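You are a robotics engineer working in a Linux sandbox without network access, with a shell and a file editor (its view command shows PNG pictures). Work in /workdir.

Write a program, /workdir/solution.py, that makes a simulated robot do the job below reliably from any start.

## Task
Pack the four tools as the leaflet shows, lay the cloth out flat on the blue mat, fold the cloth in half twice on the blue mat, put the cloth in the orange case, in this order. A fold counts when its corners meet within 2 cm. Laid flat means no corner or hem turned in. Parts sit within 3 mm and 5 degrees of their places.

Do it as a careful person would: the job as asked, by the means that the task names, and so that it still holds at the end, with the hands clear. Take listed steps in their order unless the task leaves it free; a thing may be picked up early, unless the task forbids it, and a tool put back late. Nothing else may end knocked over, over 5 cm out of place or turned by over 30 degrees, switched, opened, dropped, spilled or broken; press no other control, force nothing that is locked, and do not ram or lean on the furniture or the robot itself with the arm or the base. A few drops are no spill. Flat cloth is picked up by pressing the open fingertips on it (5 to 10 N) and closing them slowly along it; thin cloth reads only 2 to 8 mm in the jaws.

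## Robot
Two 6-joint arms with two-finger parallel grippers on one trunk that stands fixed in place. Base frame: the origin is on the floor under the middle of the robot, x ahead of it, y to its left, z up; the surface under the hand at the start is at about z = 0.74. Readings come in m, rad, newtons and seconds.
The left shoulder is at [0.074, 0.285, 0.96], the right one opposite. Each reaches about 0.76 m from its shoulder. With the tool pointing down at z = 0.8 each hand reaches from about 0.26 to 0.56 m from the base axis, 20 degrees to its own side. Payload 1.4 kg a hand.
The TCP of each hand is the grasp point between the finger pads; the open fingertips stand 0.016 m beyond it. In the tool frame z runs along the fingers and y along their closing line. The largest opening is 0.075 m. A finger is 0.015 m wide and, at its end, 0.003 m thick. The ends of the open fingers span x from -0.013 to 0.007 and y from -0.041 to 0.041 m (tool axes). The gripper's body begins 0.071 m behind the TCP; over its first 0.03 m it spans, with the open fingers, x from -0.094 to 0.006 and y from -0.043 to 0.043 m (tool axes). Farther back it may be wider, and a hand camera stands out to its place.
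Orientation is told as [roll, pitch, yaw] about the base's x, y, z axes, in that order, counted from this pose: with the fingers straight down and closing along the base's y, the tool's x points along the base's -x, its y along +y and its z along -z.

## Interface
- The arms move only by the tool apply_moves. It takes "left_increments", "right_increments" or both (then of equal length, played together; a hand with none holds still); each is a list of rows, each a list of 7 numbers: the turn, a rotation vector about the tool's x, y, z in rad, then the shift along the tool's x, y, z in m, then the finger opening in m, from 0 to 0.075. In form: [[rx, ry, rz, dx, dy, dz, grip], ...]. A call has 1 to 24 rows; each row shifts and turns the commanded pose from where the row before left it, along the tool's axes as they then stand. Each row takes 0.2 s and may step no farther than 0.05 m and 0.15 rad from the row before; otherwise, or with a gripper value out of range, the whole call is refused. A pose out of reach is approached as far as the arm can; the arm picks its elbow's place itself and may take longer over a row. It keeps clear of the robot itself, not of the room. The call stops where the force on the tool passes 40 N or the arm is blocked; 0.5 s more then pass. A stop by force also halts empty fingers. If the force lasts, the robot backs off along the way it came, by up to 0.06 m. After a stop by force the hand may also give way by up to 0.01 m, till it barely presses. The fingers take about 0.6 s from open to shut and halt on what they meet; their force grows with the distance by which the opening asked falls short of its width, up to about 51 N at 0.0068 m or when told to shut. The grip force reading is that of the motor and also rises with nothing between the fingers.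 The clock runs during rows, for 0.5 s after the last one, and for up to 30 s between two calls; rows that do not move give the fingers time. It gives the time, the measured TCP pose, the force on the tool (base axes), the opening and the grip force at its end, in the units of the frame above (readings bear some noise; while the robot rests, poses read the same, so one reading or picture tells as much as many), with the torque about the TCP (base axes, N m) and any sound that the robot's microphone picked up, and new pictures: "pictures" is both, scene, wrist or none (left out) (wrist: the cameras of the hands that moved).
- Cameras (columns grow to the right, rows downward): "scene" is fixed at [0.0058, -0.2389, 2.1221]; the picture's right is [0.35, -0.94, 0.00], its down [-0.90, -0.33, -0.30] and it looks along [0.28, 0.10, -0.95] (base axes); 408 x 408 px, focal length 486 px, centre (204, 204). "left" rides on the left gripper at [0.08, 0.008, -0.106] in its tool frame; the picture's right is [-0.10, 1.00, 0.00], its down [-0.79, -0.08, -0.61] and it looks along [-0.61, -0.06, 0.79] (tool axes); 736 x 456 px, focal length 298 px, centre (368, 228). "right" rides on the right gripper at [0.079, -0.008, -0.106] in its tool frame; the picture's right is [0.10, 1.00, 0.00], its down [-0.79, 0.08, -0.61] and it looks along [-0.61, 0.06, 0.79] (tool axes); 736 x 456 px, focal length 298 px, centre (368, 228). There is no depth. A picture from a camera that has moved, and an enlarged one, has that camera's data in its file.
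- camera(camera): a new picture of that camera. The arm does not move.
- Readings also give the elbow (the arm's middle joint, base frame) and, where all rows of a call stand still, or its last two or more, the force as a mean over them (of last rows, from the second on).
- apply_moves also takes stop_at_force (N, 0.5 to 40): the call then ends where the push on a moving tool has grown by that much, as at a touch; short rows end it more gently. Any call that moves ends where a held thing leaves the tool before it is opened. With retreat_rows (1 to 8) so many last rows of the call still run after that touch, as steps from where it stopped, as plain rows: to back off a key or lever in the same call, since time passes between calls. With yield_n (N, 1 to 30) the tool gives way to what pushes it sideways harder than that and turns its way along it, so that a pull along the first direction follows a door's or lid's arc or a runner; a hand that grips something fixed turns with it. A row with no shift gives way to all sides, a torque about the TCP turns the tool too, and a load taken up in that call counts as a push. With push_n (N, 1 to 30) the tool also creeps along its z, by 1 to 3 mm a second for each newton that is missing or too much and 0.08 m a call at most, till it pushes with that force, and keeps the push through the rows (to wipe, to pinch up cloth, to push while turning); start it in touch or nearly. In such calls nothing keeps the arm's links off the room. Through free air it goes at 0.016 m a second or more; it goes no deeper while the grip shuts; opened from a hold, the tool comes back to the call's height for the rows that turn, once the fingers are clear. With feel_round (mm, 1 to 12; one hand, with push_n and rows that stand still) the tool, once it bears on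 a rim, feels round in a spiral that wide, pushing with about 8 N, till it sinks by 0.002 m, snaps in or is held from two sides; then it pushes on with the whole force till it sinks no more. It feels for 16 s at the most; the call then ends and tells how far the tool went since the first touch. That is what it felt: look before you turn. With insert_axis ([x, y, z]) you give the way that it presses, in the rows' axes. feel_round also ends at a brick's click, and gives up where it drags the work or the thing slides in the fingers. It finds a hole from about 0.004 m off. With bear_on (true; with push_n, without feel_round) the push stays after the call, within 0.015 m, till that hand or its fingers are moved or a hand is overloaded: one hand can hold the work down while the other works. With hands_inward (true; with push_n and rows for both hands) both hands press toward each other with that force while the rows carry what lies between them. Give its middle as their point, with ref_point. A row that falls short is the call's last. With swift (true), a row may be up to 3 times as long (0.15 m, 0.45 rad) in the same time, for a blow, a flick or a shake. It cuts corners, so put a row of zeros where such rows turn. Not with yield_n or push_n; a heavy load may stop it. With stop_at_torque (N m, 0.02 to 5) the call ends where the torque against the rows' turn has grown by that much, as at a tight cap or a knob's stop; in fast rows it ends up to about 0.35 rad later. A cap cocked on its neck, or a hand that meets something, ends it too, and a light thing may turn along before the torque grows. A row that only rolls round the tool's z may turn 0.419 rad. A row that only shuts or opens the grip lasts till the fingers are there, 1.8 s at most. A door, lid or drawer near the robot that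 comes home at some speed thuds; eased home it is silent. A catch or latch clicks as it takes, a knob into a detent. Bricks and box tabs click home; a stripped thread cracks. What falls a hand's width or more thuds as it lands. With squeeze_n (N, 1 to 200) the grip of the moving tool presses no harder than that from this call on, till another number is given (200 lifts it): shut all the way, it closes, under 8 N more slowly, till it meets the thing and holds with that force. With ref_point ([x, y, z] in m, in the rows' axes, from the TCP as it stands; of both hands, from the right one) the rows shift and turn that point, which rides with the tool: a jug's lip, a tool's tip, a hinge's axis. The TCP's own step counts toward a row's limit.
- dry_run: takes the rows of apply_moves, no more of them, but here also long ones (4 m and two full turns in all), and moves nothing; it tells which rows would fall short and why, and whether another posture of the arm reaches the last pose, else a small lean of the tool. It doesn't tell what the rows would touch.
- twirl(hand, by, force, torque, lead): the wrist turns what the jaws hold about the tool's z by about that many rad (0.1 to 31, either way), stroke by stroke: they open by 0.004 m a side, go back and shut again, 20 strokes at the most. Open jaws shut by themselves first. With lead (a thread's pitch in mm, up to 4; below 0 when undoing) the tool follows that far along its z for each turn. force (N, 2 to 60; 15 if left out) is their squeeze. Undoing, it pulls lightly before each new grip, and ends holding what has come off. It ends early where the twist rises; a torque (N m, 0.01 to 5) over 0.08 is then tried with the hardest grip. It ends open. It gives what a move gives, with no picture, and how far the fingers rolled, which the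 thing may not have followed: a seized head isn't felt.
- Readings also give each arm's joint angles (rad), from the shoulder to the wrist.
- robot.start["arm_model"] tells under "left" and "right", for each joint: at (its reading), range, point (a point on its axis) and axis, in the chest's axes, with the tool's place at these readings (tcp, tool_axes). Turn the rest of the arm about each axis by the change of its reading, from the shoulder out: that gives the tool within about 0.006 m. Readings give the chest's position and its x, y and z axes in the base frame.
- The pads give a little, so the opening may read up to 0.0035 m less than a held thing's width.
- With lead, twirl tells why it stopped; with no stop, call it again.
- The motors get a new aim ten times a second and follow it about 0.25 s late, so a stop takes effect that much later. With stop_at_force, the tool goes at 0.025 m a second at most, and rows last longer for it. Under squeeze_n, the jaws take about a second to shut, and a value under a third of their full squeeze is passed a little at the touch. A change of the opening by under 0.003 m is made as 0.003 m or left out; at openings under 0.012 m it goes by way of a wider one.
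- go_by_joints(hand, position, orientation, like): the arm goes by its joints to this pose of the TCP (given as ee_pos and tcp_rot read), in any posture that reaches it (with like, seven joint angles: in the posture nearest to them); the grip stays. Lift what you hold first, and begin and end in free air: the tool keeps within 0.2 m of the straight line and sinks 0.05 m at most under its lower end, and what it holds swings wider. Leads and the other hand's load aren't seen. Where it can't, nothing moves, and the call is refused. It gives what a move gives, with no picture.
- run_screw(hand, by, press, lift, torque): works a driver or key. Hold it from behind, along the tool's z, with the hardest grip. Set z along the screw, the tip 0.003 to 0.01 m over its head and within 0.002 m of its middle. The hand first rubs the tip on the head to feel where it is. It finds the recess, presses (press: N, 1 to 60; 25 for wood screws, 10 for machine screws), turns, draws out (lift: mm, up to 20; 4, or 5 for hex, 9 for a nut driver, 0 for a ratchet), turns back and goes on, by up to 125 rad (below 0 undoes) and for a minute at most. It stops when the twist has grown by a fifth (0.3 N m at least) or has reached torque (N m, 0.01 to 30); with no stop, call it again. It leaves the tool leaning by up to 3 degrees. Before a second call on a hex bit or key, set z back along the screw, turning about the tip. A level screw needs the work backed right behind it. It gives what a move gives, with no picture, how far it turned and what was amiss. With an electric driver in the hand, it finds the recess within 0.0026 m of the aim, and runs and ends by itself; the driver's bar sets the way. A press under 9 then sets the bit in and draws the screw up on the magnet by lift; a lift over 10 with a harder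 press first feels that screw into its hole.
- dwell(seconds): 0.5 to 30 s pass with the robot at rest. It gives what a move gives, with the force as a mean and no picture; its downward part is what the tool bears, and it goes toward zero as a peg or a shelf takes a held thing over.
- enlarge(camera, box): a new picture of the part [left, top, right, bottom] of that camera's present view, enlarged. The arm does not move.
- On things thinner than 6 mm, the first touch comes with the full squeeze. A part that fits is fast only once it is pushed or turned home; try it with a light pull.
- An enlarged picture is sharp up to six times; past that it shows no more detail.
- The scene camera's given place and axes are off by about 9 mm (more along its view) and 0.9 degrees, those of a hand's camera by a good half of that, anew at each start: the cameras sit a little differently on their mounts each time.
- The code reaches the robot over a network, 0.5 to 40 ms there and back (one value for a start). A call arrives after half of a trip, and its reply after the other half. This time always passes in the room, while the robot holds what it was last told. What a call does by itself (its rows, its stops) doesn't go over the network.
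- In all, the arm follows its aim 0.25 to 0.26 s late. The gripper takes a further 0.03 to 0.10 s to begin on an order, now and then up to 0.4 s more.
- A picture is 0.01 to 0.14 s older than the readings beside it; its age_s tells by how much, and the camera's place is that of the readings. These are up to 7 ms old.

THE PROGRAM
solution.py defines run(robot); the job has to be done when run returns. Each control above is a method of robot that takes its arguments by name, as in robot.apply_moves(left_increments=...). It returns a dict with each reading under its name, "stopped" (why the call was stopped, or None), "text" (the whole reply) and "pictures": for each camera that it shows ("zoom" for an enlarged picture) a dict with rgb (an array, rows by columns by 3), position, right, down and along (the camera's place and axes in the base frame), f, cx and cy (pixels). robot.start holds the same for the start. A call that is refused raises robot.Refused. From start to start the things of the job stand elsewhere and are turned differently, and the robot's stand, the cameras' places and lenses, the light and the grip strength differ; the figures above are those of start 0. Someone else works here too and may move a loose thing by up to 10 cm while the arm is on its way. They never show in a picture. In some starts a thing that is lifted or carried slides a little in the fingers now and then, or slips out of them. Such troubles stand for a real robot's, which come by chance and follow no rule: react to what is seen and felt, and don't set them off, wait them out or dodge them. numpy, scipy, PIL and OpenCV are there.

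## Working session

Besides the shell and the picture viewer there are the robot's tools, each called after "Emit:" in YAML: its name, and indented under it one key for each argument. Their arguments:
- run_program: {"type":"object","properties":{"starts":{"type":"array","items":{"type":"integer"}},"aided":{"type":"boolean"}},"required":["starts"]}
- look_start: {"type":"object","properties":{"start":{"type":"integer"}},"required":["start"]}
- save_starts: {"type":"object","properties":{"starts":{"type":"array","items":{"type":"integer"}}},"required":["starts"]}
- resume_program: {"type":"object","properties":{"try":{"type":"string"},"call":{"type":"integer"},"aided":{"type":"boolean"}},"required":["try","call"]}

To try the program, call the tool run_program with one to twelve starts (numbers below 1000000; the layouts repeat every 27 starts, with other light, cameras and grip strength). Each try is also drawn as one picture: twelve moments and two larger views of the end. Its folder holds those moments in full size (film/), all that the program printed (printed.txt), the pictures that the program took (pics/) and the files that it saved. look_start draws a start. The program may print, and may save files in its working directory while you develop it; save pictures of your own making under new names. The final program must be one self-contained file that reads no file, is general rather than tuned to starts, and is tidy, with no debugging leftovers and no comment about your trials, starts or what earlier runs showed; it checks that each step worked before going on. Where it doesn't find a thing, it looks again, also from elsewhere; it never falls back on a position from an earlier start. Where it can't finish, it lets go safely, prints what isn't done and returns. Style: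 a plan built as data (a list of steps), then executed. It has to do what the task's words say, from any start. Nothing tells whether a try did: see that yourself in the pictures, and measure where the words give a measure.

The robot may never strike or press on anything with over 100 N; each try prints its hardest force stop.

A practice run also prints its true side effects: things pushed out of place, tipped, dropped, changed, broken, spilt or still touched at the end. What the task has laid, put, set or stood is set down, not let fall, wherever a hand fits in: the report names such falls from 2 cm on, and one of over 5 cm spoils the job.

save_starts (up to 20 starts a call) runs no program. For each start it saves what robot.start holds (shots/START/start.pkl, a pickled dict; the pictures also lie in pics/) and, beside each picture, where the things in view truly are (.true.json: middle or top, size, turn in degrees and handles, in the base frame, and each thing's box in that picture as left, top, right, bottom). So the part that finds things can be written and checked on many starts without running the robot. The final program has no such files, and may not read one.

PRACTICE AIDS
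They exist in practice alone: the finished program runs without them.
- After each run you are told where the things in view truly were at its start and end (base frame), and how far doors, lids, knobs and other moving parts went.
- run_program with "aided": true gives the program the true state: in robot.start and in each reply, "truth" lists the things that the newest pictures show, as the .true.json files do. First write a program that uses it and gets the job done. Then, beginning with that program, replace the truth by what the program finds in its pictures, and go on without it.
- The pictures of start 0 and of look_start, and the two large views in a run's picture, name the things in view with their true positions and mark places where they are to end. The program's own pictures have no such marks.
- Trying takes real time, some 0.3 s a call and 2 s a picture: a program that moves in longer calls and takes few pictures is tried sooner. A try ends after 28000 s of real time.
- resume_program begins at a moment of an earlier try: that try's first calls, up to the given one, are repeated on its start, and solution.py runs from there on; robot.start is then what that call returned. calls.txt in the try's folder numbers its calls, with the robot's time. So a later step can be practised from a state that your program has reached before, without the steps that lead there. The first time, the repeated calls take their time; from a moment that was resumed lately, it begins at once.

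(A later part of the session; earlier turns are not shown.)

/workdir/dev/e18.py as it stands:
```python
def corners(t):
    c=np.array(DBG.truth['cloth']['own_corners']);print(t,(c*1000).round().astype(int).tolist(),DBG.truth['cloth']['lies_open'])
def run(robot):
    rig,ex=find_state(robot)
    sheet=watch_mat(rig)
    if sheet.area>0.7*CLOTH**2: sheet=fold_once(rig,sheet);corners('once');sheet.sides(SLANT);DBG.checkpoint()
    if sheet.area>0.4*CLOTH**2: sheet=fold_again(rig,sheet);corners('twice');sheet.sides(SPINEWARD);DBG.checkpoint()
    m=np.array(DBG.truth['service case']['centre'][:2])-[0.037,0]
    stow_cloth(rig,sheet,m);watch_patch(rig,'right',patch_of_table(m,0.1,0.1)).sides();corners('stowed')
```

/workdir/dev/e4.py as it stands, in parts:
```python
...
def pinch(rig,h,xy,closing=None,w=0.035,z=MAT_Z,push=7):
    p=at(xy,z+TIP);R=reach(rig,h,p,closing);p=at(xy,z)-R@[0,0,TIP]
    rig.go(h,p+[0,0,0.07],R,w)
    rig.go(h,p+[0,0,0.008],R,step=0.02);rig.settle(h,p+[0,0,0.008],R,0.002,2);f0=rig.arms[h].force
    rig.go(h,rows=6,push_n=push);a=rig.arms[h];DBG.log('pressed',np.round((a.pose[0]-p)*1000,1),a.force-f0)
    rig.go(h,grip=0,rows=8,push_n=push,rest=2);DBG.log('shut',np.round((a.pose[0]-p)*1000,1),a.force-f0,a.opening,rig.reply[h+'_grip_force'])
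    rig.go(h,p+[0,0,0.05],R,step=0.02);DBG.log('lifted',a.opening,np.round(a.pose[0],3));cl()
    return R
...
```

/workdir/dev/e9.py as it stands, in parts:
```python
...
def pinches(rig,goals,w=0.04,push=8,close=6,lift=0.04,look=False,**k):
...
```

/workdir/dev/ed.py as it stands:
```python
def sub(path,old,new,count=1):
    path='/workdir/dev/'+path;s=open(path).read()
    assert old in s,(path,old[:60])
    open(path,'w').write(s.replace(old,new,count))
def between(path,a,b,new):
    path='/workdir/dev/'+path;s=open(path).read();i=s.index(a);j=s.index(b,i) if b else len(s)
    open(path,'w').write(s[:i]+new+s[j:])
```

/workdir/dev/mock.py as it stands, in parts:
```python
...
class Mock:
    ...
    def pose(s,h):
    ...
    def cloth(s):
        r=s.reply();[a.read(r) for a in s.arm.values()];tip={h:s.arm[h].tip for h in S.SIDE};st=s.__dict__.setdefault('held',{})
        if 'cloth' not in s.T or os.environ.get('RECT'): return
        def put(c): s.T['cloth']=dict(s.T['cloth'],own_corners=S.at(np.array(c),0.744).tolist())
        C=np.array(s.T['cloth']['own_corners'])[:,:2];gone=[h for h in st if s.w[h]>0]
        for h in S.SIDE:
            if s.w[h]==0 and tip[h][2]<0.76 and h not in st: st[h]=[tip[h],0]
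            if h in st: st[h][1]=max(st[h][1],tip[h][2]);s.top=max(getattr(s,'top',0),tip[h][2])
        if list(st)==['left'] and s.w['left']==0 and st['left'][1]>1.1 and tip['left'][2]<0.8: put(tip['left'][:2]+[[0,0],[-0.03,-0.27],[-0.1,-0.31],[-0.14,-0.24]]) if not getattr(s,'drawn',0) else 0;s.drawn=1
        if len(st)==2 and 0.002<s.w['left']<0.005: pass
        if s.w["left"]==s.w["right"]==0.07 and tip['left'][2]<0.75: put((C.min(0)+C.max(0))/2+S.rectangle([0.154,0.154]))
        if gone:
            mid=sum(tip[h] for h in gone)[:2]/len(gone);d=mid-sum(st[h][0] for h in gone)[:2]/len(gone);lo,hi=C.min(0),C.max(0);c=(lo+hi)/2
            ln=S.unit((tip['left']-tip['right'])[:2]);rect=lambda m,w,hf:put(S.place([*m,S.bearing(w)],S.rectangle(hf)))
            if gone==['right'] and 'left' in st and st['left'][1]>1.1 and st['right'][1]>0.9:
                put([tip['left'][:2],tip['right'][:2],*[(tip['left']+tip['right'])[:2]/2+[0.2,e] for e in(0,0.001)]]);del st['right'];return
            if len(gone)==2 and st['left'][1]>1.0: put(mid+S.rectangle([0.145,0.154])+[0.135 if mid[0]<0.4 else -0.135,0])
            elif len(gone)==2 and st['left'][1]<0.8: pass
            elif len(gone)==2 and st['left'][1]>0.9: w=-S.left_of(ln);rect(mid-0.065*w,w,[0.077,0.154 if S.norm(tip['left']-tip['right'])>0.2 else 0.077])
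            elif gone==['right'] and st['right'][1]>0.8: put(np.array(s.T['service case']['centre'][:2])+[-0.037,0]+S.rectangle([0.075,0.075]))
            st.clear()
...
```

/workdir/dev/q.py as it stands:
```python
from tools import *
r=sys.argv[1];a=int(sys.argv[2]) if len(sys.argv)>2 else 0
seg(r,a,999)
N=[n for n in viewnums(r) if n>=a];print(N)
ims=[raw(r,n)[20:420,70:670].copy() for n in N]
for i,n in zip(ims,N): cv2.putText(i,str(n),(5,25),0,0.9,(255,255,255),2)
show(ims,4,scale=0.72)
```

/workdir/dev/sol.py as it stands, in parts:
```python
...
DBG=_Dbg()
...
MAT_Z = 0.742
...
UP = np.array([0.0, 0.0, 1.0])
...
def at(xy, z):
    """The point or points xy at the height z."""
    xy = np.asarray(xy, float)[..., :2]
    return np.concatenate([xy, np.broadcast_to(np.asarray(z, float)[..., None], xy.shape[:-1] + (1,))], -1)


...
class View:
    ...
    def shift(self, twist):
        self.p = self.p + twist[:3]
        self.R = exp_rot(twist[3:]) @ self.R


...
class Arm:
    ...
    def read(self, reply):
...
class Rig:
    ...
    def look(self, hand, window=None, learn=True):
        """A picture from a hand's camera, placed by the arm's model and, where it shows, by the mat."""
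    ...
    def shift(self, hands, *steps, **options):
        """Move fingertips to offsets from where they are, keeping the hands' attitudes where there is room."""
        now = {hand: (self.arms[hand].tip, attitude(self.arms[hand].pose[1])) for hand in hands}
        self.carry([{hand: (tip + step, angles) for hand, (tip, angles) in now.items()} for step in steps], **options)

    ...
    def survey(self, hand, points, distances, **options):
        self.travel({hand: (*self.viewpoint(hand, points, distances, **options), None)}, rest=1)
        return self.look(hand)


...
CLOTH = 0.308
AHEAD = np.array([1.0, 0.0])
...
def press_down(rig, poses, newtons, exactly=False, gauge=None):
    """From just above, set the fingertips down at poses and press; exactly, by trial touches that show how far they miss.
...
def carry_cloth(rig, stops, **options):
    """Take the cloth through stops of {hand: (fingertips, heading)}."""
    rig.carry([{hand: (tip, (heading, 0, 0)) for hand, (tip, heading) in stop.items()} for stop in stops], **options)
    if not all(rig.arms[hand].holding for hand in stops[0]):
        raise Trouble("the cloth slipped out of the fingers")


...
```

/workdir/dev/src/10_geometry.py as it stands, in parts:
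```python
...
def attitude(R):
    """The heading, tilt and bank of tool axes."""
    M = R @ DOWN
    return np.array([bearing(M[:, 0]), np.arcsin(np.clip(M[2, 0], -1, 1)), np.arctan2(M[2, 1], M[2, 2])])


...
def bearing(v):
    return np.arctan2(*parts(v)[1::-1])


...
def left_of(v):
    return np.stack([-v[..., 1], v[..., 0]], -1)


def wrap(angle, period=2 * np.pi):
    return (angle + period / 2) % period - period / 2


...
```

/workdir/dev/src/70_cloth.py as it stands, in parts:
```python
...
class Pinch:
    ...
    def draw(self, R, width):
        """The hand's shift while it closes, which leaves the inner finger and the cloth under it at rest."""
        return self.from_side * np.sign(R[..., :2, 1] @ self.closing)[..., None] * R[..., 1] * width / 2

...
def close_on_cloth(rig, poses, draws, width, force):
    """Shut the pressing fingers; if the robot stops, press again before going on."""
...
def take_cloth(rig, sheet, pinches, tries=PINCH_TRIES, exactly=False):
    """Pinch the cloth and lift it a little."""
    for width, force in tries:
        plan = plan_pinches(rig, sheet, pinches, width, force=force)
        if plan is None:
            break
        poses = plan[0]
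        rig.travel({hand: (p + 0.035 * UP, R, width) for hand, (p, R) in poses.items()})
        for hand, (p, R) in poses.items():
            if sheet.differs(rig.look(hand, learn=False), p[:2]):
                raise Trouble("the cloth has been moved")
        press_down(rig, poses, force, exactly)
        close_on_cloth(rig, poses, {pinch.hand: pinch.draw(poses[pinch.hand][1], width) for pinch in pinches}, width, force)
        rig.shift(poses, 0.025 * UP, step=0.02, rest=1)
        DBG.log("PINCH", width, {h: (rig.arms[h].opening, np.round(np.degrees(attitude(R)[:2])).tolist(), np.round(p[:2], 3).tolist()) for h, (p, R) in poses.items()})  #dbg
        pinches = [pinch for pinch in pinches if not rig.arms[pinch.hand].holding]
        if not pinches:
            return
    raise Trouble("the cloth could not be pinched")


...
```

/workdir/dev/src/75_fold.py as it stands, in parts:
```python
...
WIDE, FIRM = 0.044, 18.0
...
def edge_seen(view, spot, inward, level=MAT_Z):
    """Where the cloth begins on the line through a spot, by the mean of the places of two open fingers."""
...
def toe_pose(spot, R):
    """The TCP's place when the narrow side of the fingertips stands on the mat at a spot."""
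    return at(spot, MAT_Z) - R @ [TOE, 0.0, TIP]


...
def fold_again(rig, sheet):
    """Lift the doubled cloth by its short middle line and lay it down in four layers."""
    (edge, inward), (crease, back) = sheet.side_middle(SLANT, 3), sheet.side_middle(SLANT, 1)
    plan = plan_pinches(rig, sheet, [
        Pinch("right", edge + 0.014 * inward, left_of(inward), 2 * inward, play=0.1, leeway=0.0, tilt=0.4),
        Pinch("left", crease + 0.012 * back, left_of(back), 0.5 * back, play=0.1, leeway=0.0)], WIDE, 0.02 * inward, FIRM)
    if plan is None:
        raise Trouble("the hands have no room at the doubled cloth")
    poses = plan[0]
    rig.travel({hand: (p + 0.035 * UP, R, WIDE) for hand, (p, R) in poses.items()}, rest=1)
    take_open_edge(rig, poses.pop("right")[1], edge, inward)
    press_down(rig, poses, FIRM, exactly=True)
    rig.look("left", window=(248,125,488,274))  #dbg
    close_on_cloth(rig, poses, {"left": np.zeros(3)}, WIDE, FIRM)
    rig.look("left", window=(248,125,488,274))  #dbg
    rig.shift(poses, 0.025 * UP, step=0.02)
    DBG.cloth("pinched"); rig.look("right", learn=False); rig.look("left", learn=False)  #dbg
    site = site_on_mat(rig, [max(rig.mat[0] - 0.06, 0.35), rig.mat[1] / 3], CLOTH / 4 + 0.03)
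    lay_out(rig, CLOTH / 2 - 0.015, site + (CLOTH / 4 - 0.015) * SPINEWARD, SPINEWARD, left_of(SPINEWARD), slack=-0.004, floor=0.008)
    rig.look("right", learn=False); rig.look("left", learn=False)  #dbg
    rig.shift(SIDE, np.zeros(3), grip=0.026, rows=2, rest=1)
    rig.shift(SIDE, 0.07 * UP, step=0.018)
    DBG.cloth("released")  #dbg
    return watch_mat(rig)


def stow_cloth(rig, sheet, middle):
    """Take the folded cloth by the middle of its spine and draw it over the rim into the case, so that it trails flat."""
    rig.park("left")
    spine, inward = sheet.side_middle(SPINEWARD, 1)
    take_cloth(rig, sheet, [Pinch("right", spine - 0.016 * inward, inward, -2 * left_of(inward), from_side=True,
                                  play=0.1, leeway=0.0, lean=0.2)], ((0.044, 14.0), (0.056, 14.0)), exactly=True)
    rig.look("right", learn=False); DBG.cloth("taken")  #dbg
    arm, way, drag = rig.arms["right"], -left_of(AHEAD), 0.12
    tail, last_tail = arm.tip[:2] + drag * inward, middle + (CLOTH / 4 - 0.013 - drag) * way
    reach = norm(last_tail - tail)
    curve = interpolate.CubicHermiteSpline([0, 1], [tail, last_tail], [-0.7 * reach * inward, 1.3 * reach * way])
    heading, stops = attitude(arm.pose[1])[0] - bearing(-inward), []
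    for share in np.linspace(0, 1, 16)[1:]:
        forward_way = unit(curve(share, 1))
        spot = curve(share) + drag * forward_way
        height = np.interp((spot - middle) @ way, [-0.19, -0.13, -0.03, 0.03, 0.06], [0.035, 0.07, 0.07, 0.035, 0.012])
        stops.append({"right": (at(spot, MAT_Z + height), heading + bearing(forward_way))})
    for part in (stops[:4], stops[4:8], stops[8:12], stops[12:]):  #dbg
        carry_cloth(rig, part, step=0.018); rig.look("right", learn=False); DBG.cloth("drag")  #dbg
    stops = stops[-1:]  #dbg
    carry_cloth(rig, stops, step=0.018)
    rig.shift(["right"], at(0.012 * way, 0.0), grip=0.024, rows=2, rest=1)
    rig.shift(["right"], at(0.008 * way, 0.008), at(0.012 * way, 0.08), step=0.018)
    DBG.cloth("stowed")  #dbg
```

View /workdir/dev/m1.png

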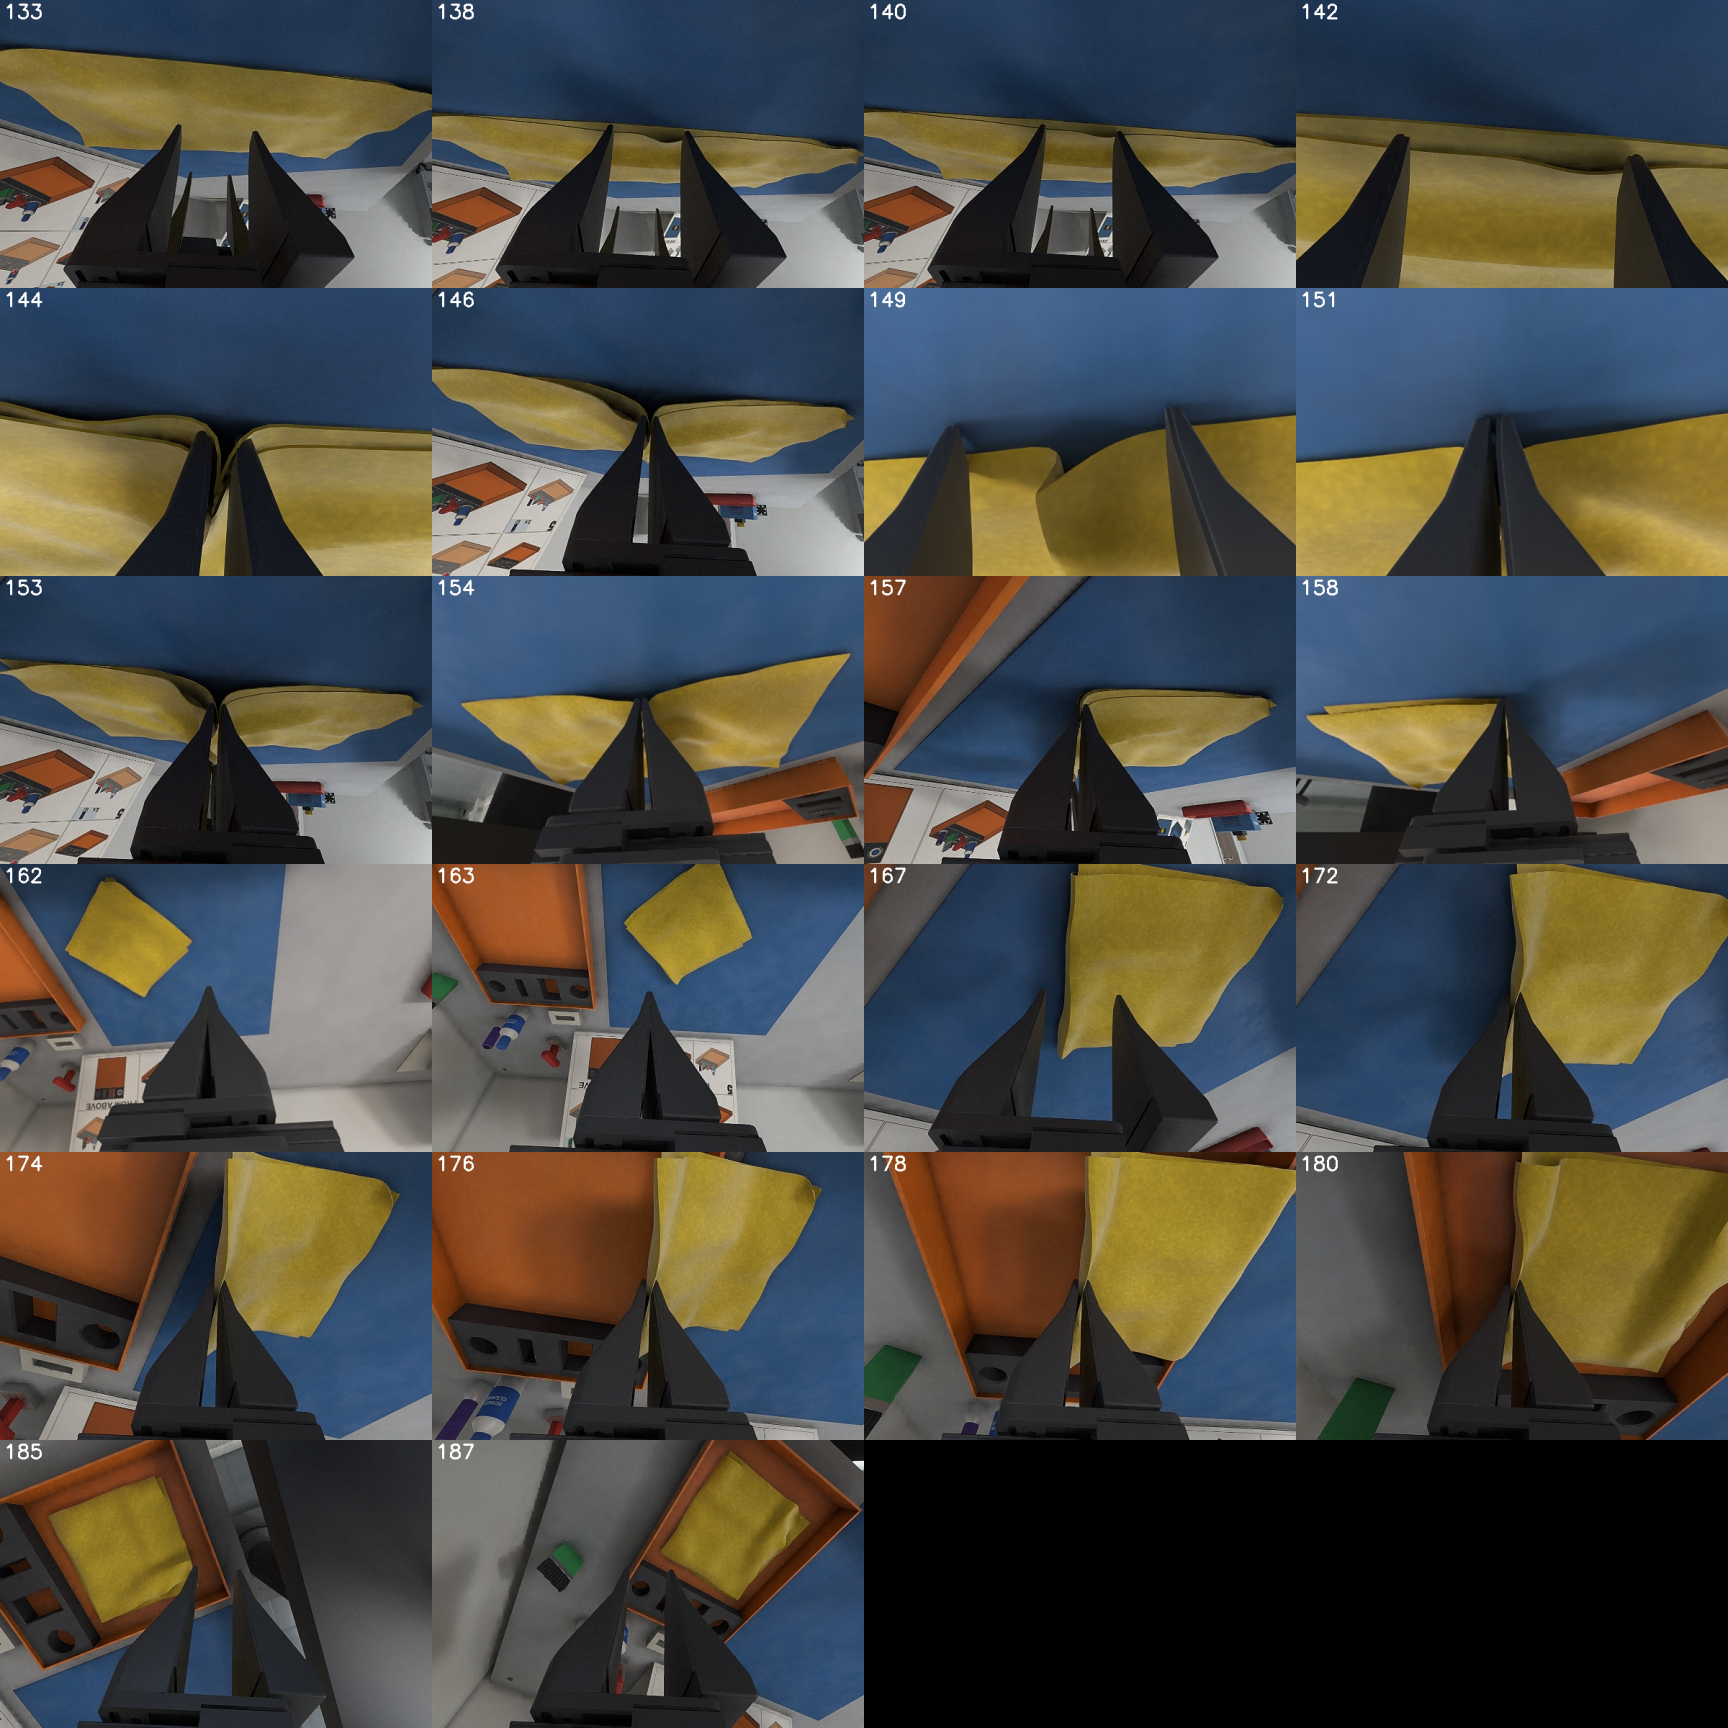

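```bash
cd /workdir/dev; cp -r src src_038; python - <<'E'
from ed import *
sub('src/75_fold.py','''    press_down(rig, poses, FIRM, exactly=True)
    rig.look("left", window''','''    R = poses["left"][1]
    crease = edge_seen(rig.look("left", learn=False), crease, back, MAT_Z + 0.002)
    poses = {"left": (toe_pose(crease + 0.003 * back, R), R)}
    press_down(rig, poses, FIRM, exactly=True)
    rig.look("left", window''')
between('src/75_fold.py','    arm, way, drag =','    rig.shift(["right"], at(0.012 * way, 0.0)','''    arm, way, depth = rig.arms["right"], -left_of(AHEAD), CLOTH / 2 - 0.015
    heading, tip = attitude(arm.pose[1])[0], arm.tip
    last = heading + wrap(bearing(way) - bearing(-inward))
    carry_cloth(rig, [{"right": stop} for stop in (
        (tip + at(0.1 * depth * inward, 0.4 * depth), heading), (at(tip[:2] + 0.3 * depth * inward, MAT_Z + depth + 0.055), heading))], step=0.018, rest=1)
    rig.survey("left", [arm.tip, arm.tip - depth * UP], (0.25, 0.35), upright=-0.5); DBG.cloth("packet hung")  #dbg
    rig.look("right", learn=False)  #dbg
    carry_cloth(rig, [{"right": (at(middle - 0.05 * way, MAT_Z + depth + 0.055), last)}], step=0.02, rest=2)
    rig.look("right", learn=False); DBG.cloth("over case")  #dbg
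    carry_cloth(rig, [{"right": (at(middle + y * way, MAT_Z + z), last)} for y, z in (
        (-0.062, depth + 0.02), (-0.035, 0.8 * depth), (0.005, 0.5 * depth), (0.045, 0.028), (0.064, 0.012))], step=0.018)
    rig.look("right", learn=False); DBG.cloth("in case")  #dbg
''')
sub('mock.py',"st['right'][1]>0.8:","st['right'][1]>0.79:")
E
python build.py x0.py e18.py; python mock.py 026_start25:125
```

```text
r/runs/026_start25/state0125.pkl
once [[467, -140, 744], [556, -13, 744], [304, 163, 744], [215, 37, 744]] 0.97
twice [[240, -10, 744], [348, -119, 744], [457, -11, 744], [349, 99, 744]] 0.97
stowed [[213, -450, 744], [363, -450, 744], [363, -300, 744], [213, -300, 744]] 0.97
026_start25:125 sim 323 cpu 9
```

Emit:
resume_program:
  try: "026_start25"
  call: 125
  aided: true

```text
start 25: the program ran to its end; ended at 341 s after 80 calls; force stops 0; side effects: none; picture: runs/039_start25/film.png
truly, at the start (base frame, m): screen spray middle [0.729, -0.4, 0.793], turned 149.0 degrees; module puller middle [0.536, -0.54, 0.772], turned 120.0 degrees; dusting brush middle [0.585, -0.384, 0.785], turned -17.0 degrees; pocket torch middle [0.596, -0.29, 0.782], turned 98.0 degrees; cloth middle [0.357, 0.32, 0.757], its own corners [[0.227, 0.315, 0.745], [0.3, 0.292, 0.74], [0.446, 0.263, 0.743], [0.423, 0.455, 0.741]], 33% lying open; blue mat top [0.36, -0.04, 0.742], turned -90.0 degrees; orange case top [0.288, -0.375, 0.744], turned -90.0 degrees; service case middle [0.325, -0.375, 0.758], turned -90.0 degrees; brush holder middle [0.52, -0.345, 0.749], turned -90.0 degrees; case leaflet middle [0.689, -0.037, 0.873], turned -91.0 degrees
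truly, at the end (base frame, m): screen spray middle [0.729, -0.4, 0.793], turned 149.0 degrees; module puller middle [0.536, -0.54, 0.772], turned 120.0 degrees; dusting brush middle [0.585, -0.384, 0.785], turned -17.0 degrees; pocket torch middle [0.596, -0.29, 0.782], turned 98.0 degrees; cloth middle [0.3, -0.314, 0.763], its own corners [[0.262, -0.339, 0.745], [0.287, -0.339, 0.744], [0.396, -0.195, 0.743], [0.259, -0.187, 0.742]], 31% lying open; blue mat top [0.36, -0.04, 0.742], turned -90.0 degrees; orange case top [0.288, -0.375, 0.744], turned -90.0 degrees; service case middle [0.325, -0.375, 0.758], turned -90.0 degrees; brush holder middle [0.52, -0.345, 0.749], turned -90.0 degrees; case leaflet middle [0.689, -0.037, 0.873], turned -91.0 degrees
r/runs/026_start25/state0125.pkl
once [[204, 17, 743], [464, -152, 756], [468, -157, 743], [213, 18, 743]] 0.51
twice [[247, 8, 745], [273, 10, 743], [253, 4, 743], [250, 7, 745]] 0.26
stowed [[262, -339, 745], [287, -339, 744], [396, -195, 743], [259, -187, 742]] 0.31
```

```bash
cd /workdir/dev; python q.py 039_start25 125 2>&1 | cut -c1-220 | tail -60
```

```text
--- 039_start25
128 plan [[89.0 .0] [-94.0 .0]] .0 .0
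132 touch {right: [-1.1 -.4] left: [-.4 -5.0]}
133 touch {right: [.1 .5] left: [-.2 -1.0]}
134 pressed 18.0 {right: [-1.0 1.0 .0] left: [-3.0 .0 -.0]}
135 shut {right: (.0021 [-.0 -1.0 -.0]) left: (.0021 [1.0 -1.0 -1.0])}
136 PINCH .044 {right: (.0021 [89.0 .0] [.386 -.158]) left: (.0021 [-94.0 .0] [.399 .123])}
136 cloth pinched [[263 149 743] [251 -161 755] [517 -176 743] [534 133 743]] .88 .779
139 cloth hung [[220 -32 784] [477 -196 787] [485 -185 782] [230 -9 786]] .1 .938
140 cloth laid [[204 16 743] [465 -153 756] [468 -158 743] [212 17 743]] .49 .767
142 cloth released [[204 17 743] [464 -152 756] [468 -157 743] [213 18 743]] .51 .756
147 sides [147 312 155 313] [-1 4 2 -4] [3 3 3 9] .522 [ .379 -.01 ]
148 checkpoint 148
148 plan [[55.0 33.0] [-124.0 20.0]] .0 .15
151 pressed 5.0 {right: [-3.0 -4.0 3.0]}
152 pushed [-3. -4. .] .0173
153 cloth bared [[208 15 743] [463 -149 756] [468 -157 743] [213 18 743]] .51 .756
155 touch {right: [-6.3 -6.3]}
157 touch {right: [.8 1.0]}
158 pressed 18.0 {right: [-2.0 .0 -.0]}
160 shut {right: (.0032 [-3.0 .0 -1.0])}
163 beneath .41 .0027
163 cloth edge [[211 1 743] [439 -153 756] [439 -159 743] [216 4 743]] .47 .776
165 touch {left: [.5 -.7]}
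166 pressed 18.0 {left: [-1.0 1.0 -1.0]}
168 shut {left: (.0069 [-4.0 3.0 -1.0])}
170 cloth pinched [[214 4 743] [442 -144 756] [442 -152 743] [216 4 743]] .45 .779
173 cloth hung [[231 35 780] [262 18 785] [244 21 782] [235 32 779]] .07 .939
174 cloth laid [[247 6 745] [272 11 743] [252 4 743] [249 7 744]] .24 .77
178 cloth released [[247 8 745] [273 10 743] [253 4 743] [250 7 745]] .26 .758
181 sides [154 150 153 151] [-4 3 2 -1] [7 3 2 3] .256 [ .356 -.005]
182 checkpoint 182
183 plan [[38.0 .0]] .0 .0
186 touch {right: [1.7 -3.5]}
187 touch {right: [-.8 -2.2]}
188 pressed 14.0 {right: [-.0 -1.0 3.0]}
189 shut {right: (.0046 [16.0 -21.0 -3.0])}
190 PINCH .044 {right: (.0015 [38.0 .0] [.396 -.058])}
191 cloth taken [[260 -15 746] [273 10 743] [252 5 743] [255 8 746]] .26 .77
194 cloth packet hung [[355 -77 789] [397 -65 778] [323 -62 743] [314 -56 743]] .11 .941
197 cloth over case [[275 -349 788] [303 -337 775] [399 -162 743] [270 -157 746]] .24 .94
199 cloth in case [[262 -338 745] [287 -339 744] [396 -195 743] [259 -187 743]] .31 .808
201 cloth stowed [[262 -339 745] [287 -339 744] [396 -195 743] [259 -187 742]] .31 .807
205 sides [ 27 260 140 255] [ -3 -11 20 -12] [ 7 36 1 34] .327 [ .308 -.302]
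[127, 128, 130, 131, 137, 138, 144, 145, 147, 150, 155, 157, 159, 161, 163, 164, 167, 169, 171, 172, 175, 176, 180, 181, 185, 191, 194, 195, 197, 199, 203, 205]
```

View /workdir/dev/m1.png

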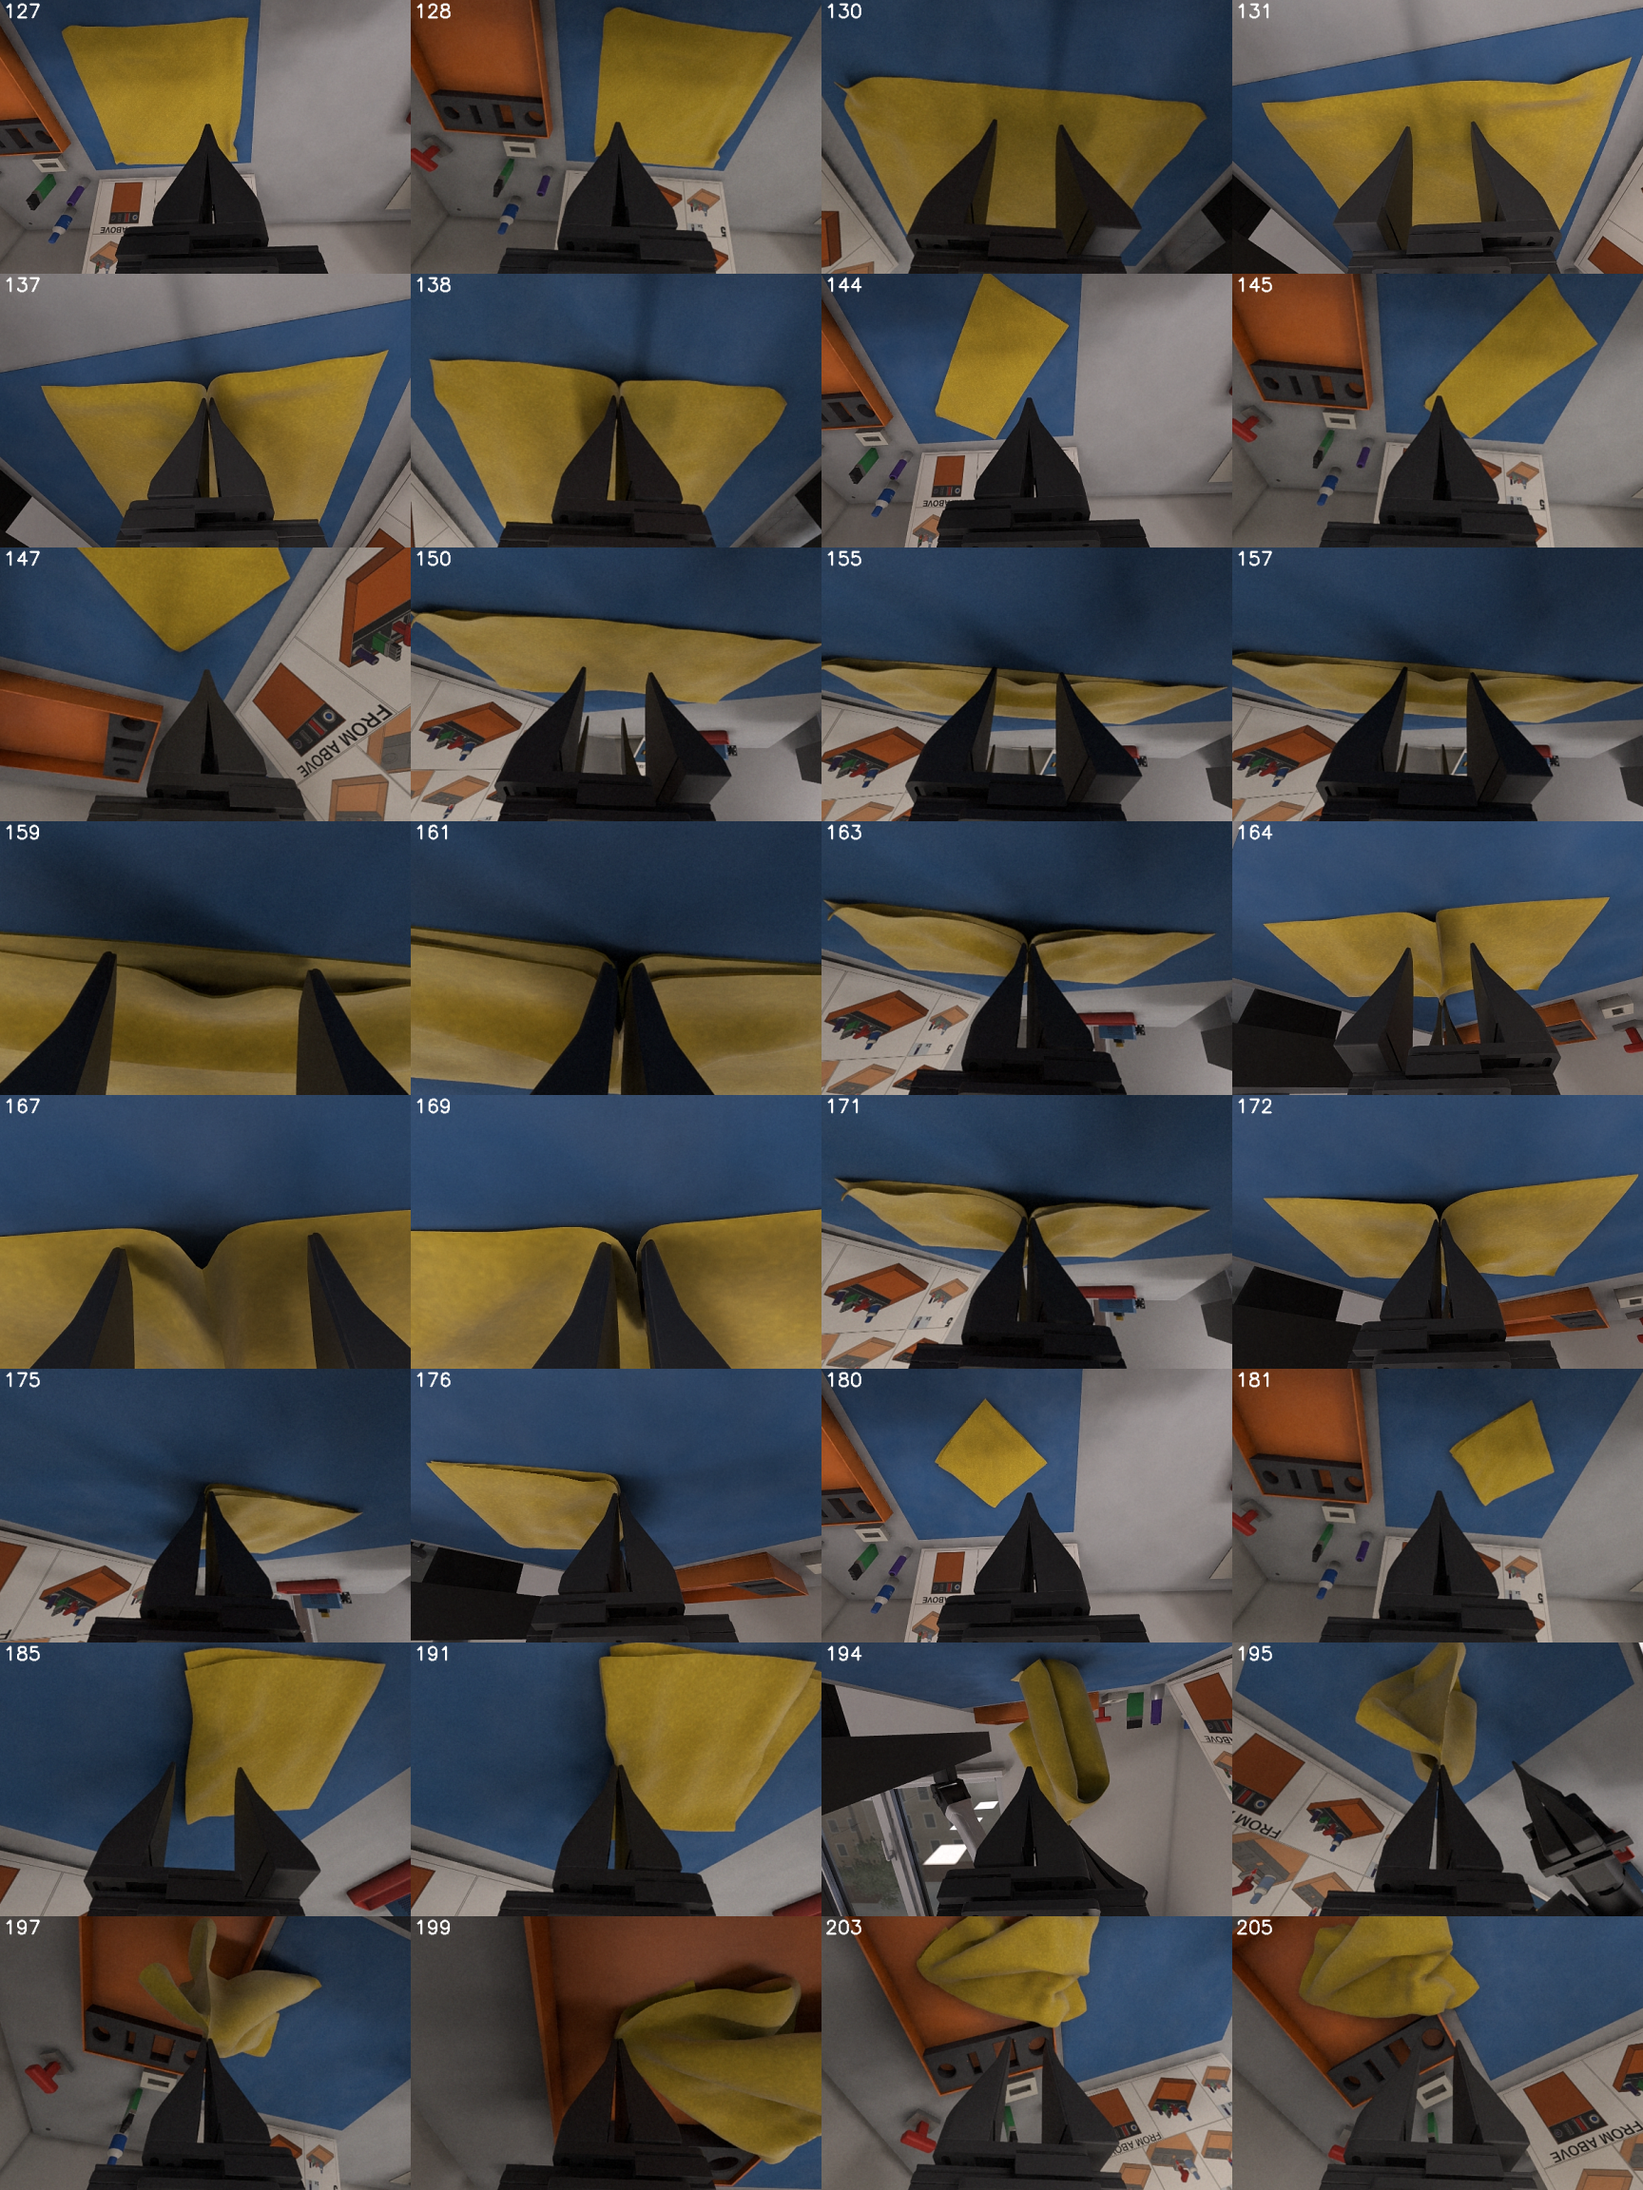

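```bash
cd /workdir/dev; python - <<'E'
from ed import *
old=open('src_038/75_fold.py').read();s=open('src/75_fold.py').read()
s=s[:s.index('def stow_cloth(')]+old[old.index('def stow_cloth('):]
s=s.replace('lean=0.2)], ((0.044, 14.0), (0.056, 14.0))','lean=0.05)], ((0.046, FIRM), (0.058, FIRM))').replace('[0.035, 0.07, 0.07, 0.035, 0.012]','[0.04, 0.08, 0.085, 0.05, 0.012]')
s=s.replace('    rig.look("right", learn=False); DBG.cloth("taken")  #dbg','    rig.look("right", learn=False); DBG.cloth("taken")  #dbg')
open('src/75_fold.py','w').write(s)
sub('src/70_cloth.py','''        close_on_cloth(rig, poses, {pinch.hand: pinch.draw(poses[pinch.hand][1], width) for pinch in pinches}, width, force)
''','''        if pinches[0].lean: rig.look("right", window=(248,125,488,274))  #dbg
        close_on_cloth(rig, poses, {pinch.hand: pinch.draw(poses[pinch.hand][1], width) for pinch in pinches}, width, force)
        if pinches[0].lean: rig.look("right", window=(248,125,488,274))  #dbg
''')
E
python build.py x0.py e18.py; python mock.py 026_start25:125
```

```text
r/runs/026_start25/state0125.pkl
once [[467, -140, 744], [556, -13, 744], [304, 163, 744], [215, 37, 744]] 0.97
twice [[240, -10, 744], [348, -119, 744], [457, -11, 744], [349, 99, 744]] 0.97
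stowed [[213, -450, 744], [363, -450, 744], [363, -300, 744], [213, -300, 744]] 0.97
026_start25:125 sim 317 cpu 8
```

Emit:
resume_program:
  try: "026_start25"
  call: 125
  aided: true

```text
start 25: the program ran to its end; ended at 327 s after 79 calls; force stops 0; side effects: none; picture: runs/040_start25/film.png
truly, at the start (base frame, m): screen spray middle [0.729, -0.4, 0.793], turned 149.0 degrees; module puller middle [0.536, -0.54, 0.772], turned 120.0 degrees; dusting brush middle [0.585, -0.384, 0.785], turned -17.0 degrees; pocket torch middle [0.596, -0.29, 0.782], turned 98.0 degrees; cloth middle [0.357, 0.32, 0.757], its own corners [[0.227, 0.315, 0.745], [0.3, 0.292, 0.74], [0.446, 0.263, 0.743], [0.423, 0.455, 0.741]], 33% lying open; blue mat top [0.36, -0.04, 0.742], turned -90.0 degrees; orange case top [0.288, -0.375, 0.744], turned -90.0 degrees; service case middle [0.325, -0.375, 0.758], turned -90.0 degrees; brush holder middle [0.52, -0.345, 0.749], turned -90.0 degrees; case leaflet middle [0.689, -0.037, 0.873], turned -91.0 degrees
truly, at the end (base frame, m): screen spray middle [0.729, -0.4, 0.793], turned 149.0 degrees; module puller middle [0.536, -0.54, 0.772], turned 120.0 degrees; dusting brush middle [0.585, -0.384, 0.785], turned -17.0 degrees; pocket torch middle [0.596, -0.29, 0.782], turned 98.0 degrees; cloth middle [0.289, -0.376, 0.749], its own corners [[0.213, -0.332, 0.75], [0.228, -0.296, 0.745], [0.217, -0.299, 0.745], [0.215, -0.296, 0.753]], 27% lying open; blue mat top [0.36, -0.04, 0.742], turned -90.0 degrees; orange case top [0.288, -0.375, 0.744], turned -90.0 degrees; service case middle [0.325, -0.375, 0.758], turned -90.0 degrees; brush holder middle [0.52, -0.345, 0.749], turned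 -90.0 degrees; scrap tray middle [0.38, 0.545, 0.755], turned -90.0 degrees; case leaflet middle [0.689, -0.037, 0.873], turned -91.0 degrees
r/runs/026_start25/state0125.pkl
once [[204, 17, 743], [465, -151, 757], [467, -159, 743], [211, 19, 743]] 0.51
twice [[274, 31, 748], [275, 20, 743], [263, 18, 743], [257, 25, 748]] 0.26
stowed [[213, -332, 750], [228, -296, 745], [217, -299, 745], [215, -296, 753]] 0.27
```

```bash
cd /workdir/dev; python q.py 040_start25 170 2>&1 | cut -c1-220 | tail -60
```

```text
--- 040_start25
170 cloth laid [[274 32 748] [275 20 743] [263 18 743] [257 25 748]] .24 .777
174 cloth released [[274 31 748] [275 20 743] [263 18 743] [257 25 748]] .26 .778
177 sides [151 151 138 154] [-4 -1 3 -4] [ 7 11 3 8] .26 [ .364 -.002]
178 checkpoint 178
179 plan [[32.0 .0]] .0 -.0
182 touch {right: [1.8 -2.5]}
183 touch {right: [-1.2 -1.5]}
184 pressed 18.0 {right: [-2.0 -1.0 -1.0]}
186 shut {right: (.0065 [4.0 -14.0 -1.0])}
188 PINCH .046 {right: (.0023 [32.0 .0] [.399 -.06])}
189 cloth taken [[279 -3 748] [275 20 743] [263 18 743] [259 20 749]] .23 .784
191 cloth drag [[266 -43 747] [278 -15 743] [264 -18 743] [261 -14 750]] .22 .801
193 cloth drag [[248 -141 747] [263 -115 743] [250 -116 743] [247 -111 747]] .2 .833
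195 cloth drag [[224 -246 763] [238 -225 743] [225 -227 743] [223 -220 744]] .2 .846
197 cloth drag [[218 -327 750] [229 -295 745] [217 -298 745] [215 -295 753]] .24 .779
200 cloth stowed [[213 -332 750] [228 -296 745] [217 -299 745] [215 -296 753]] .27 .775
204 sides [149 152 156 155] [-6 1 -4 -4] [18 4 6 9] .283 [ .29 -.379]
[171, 172, 176, 177, 181, 185, 187, 189, 191, 193, 195, 197, 202, 204]
```

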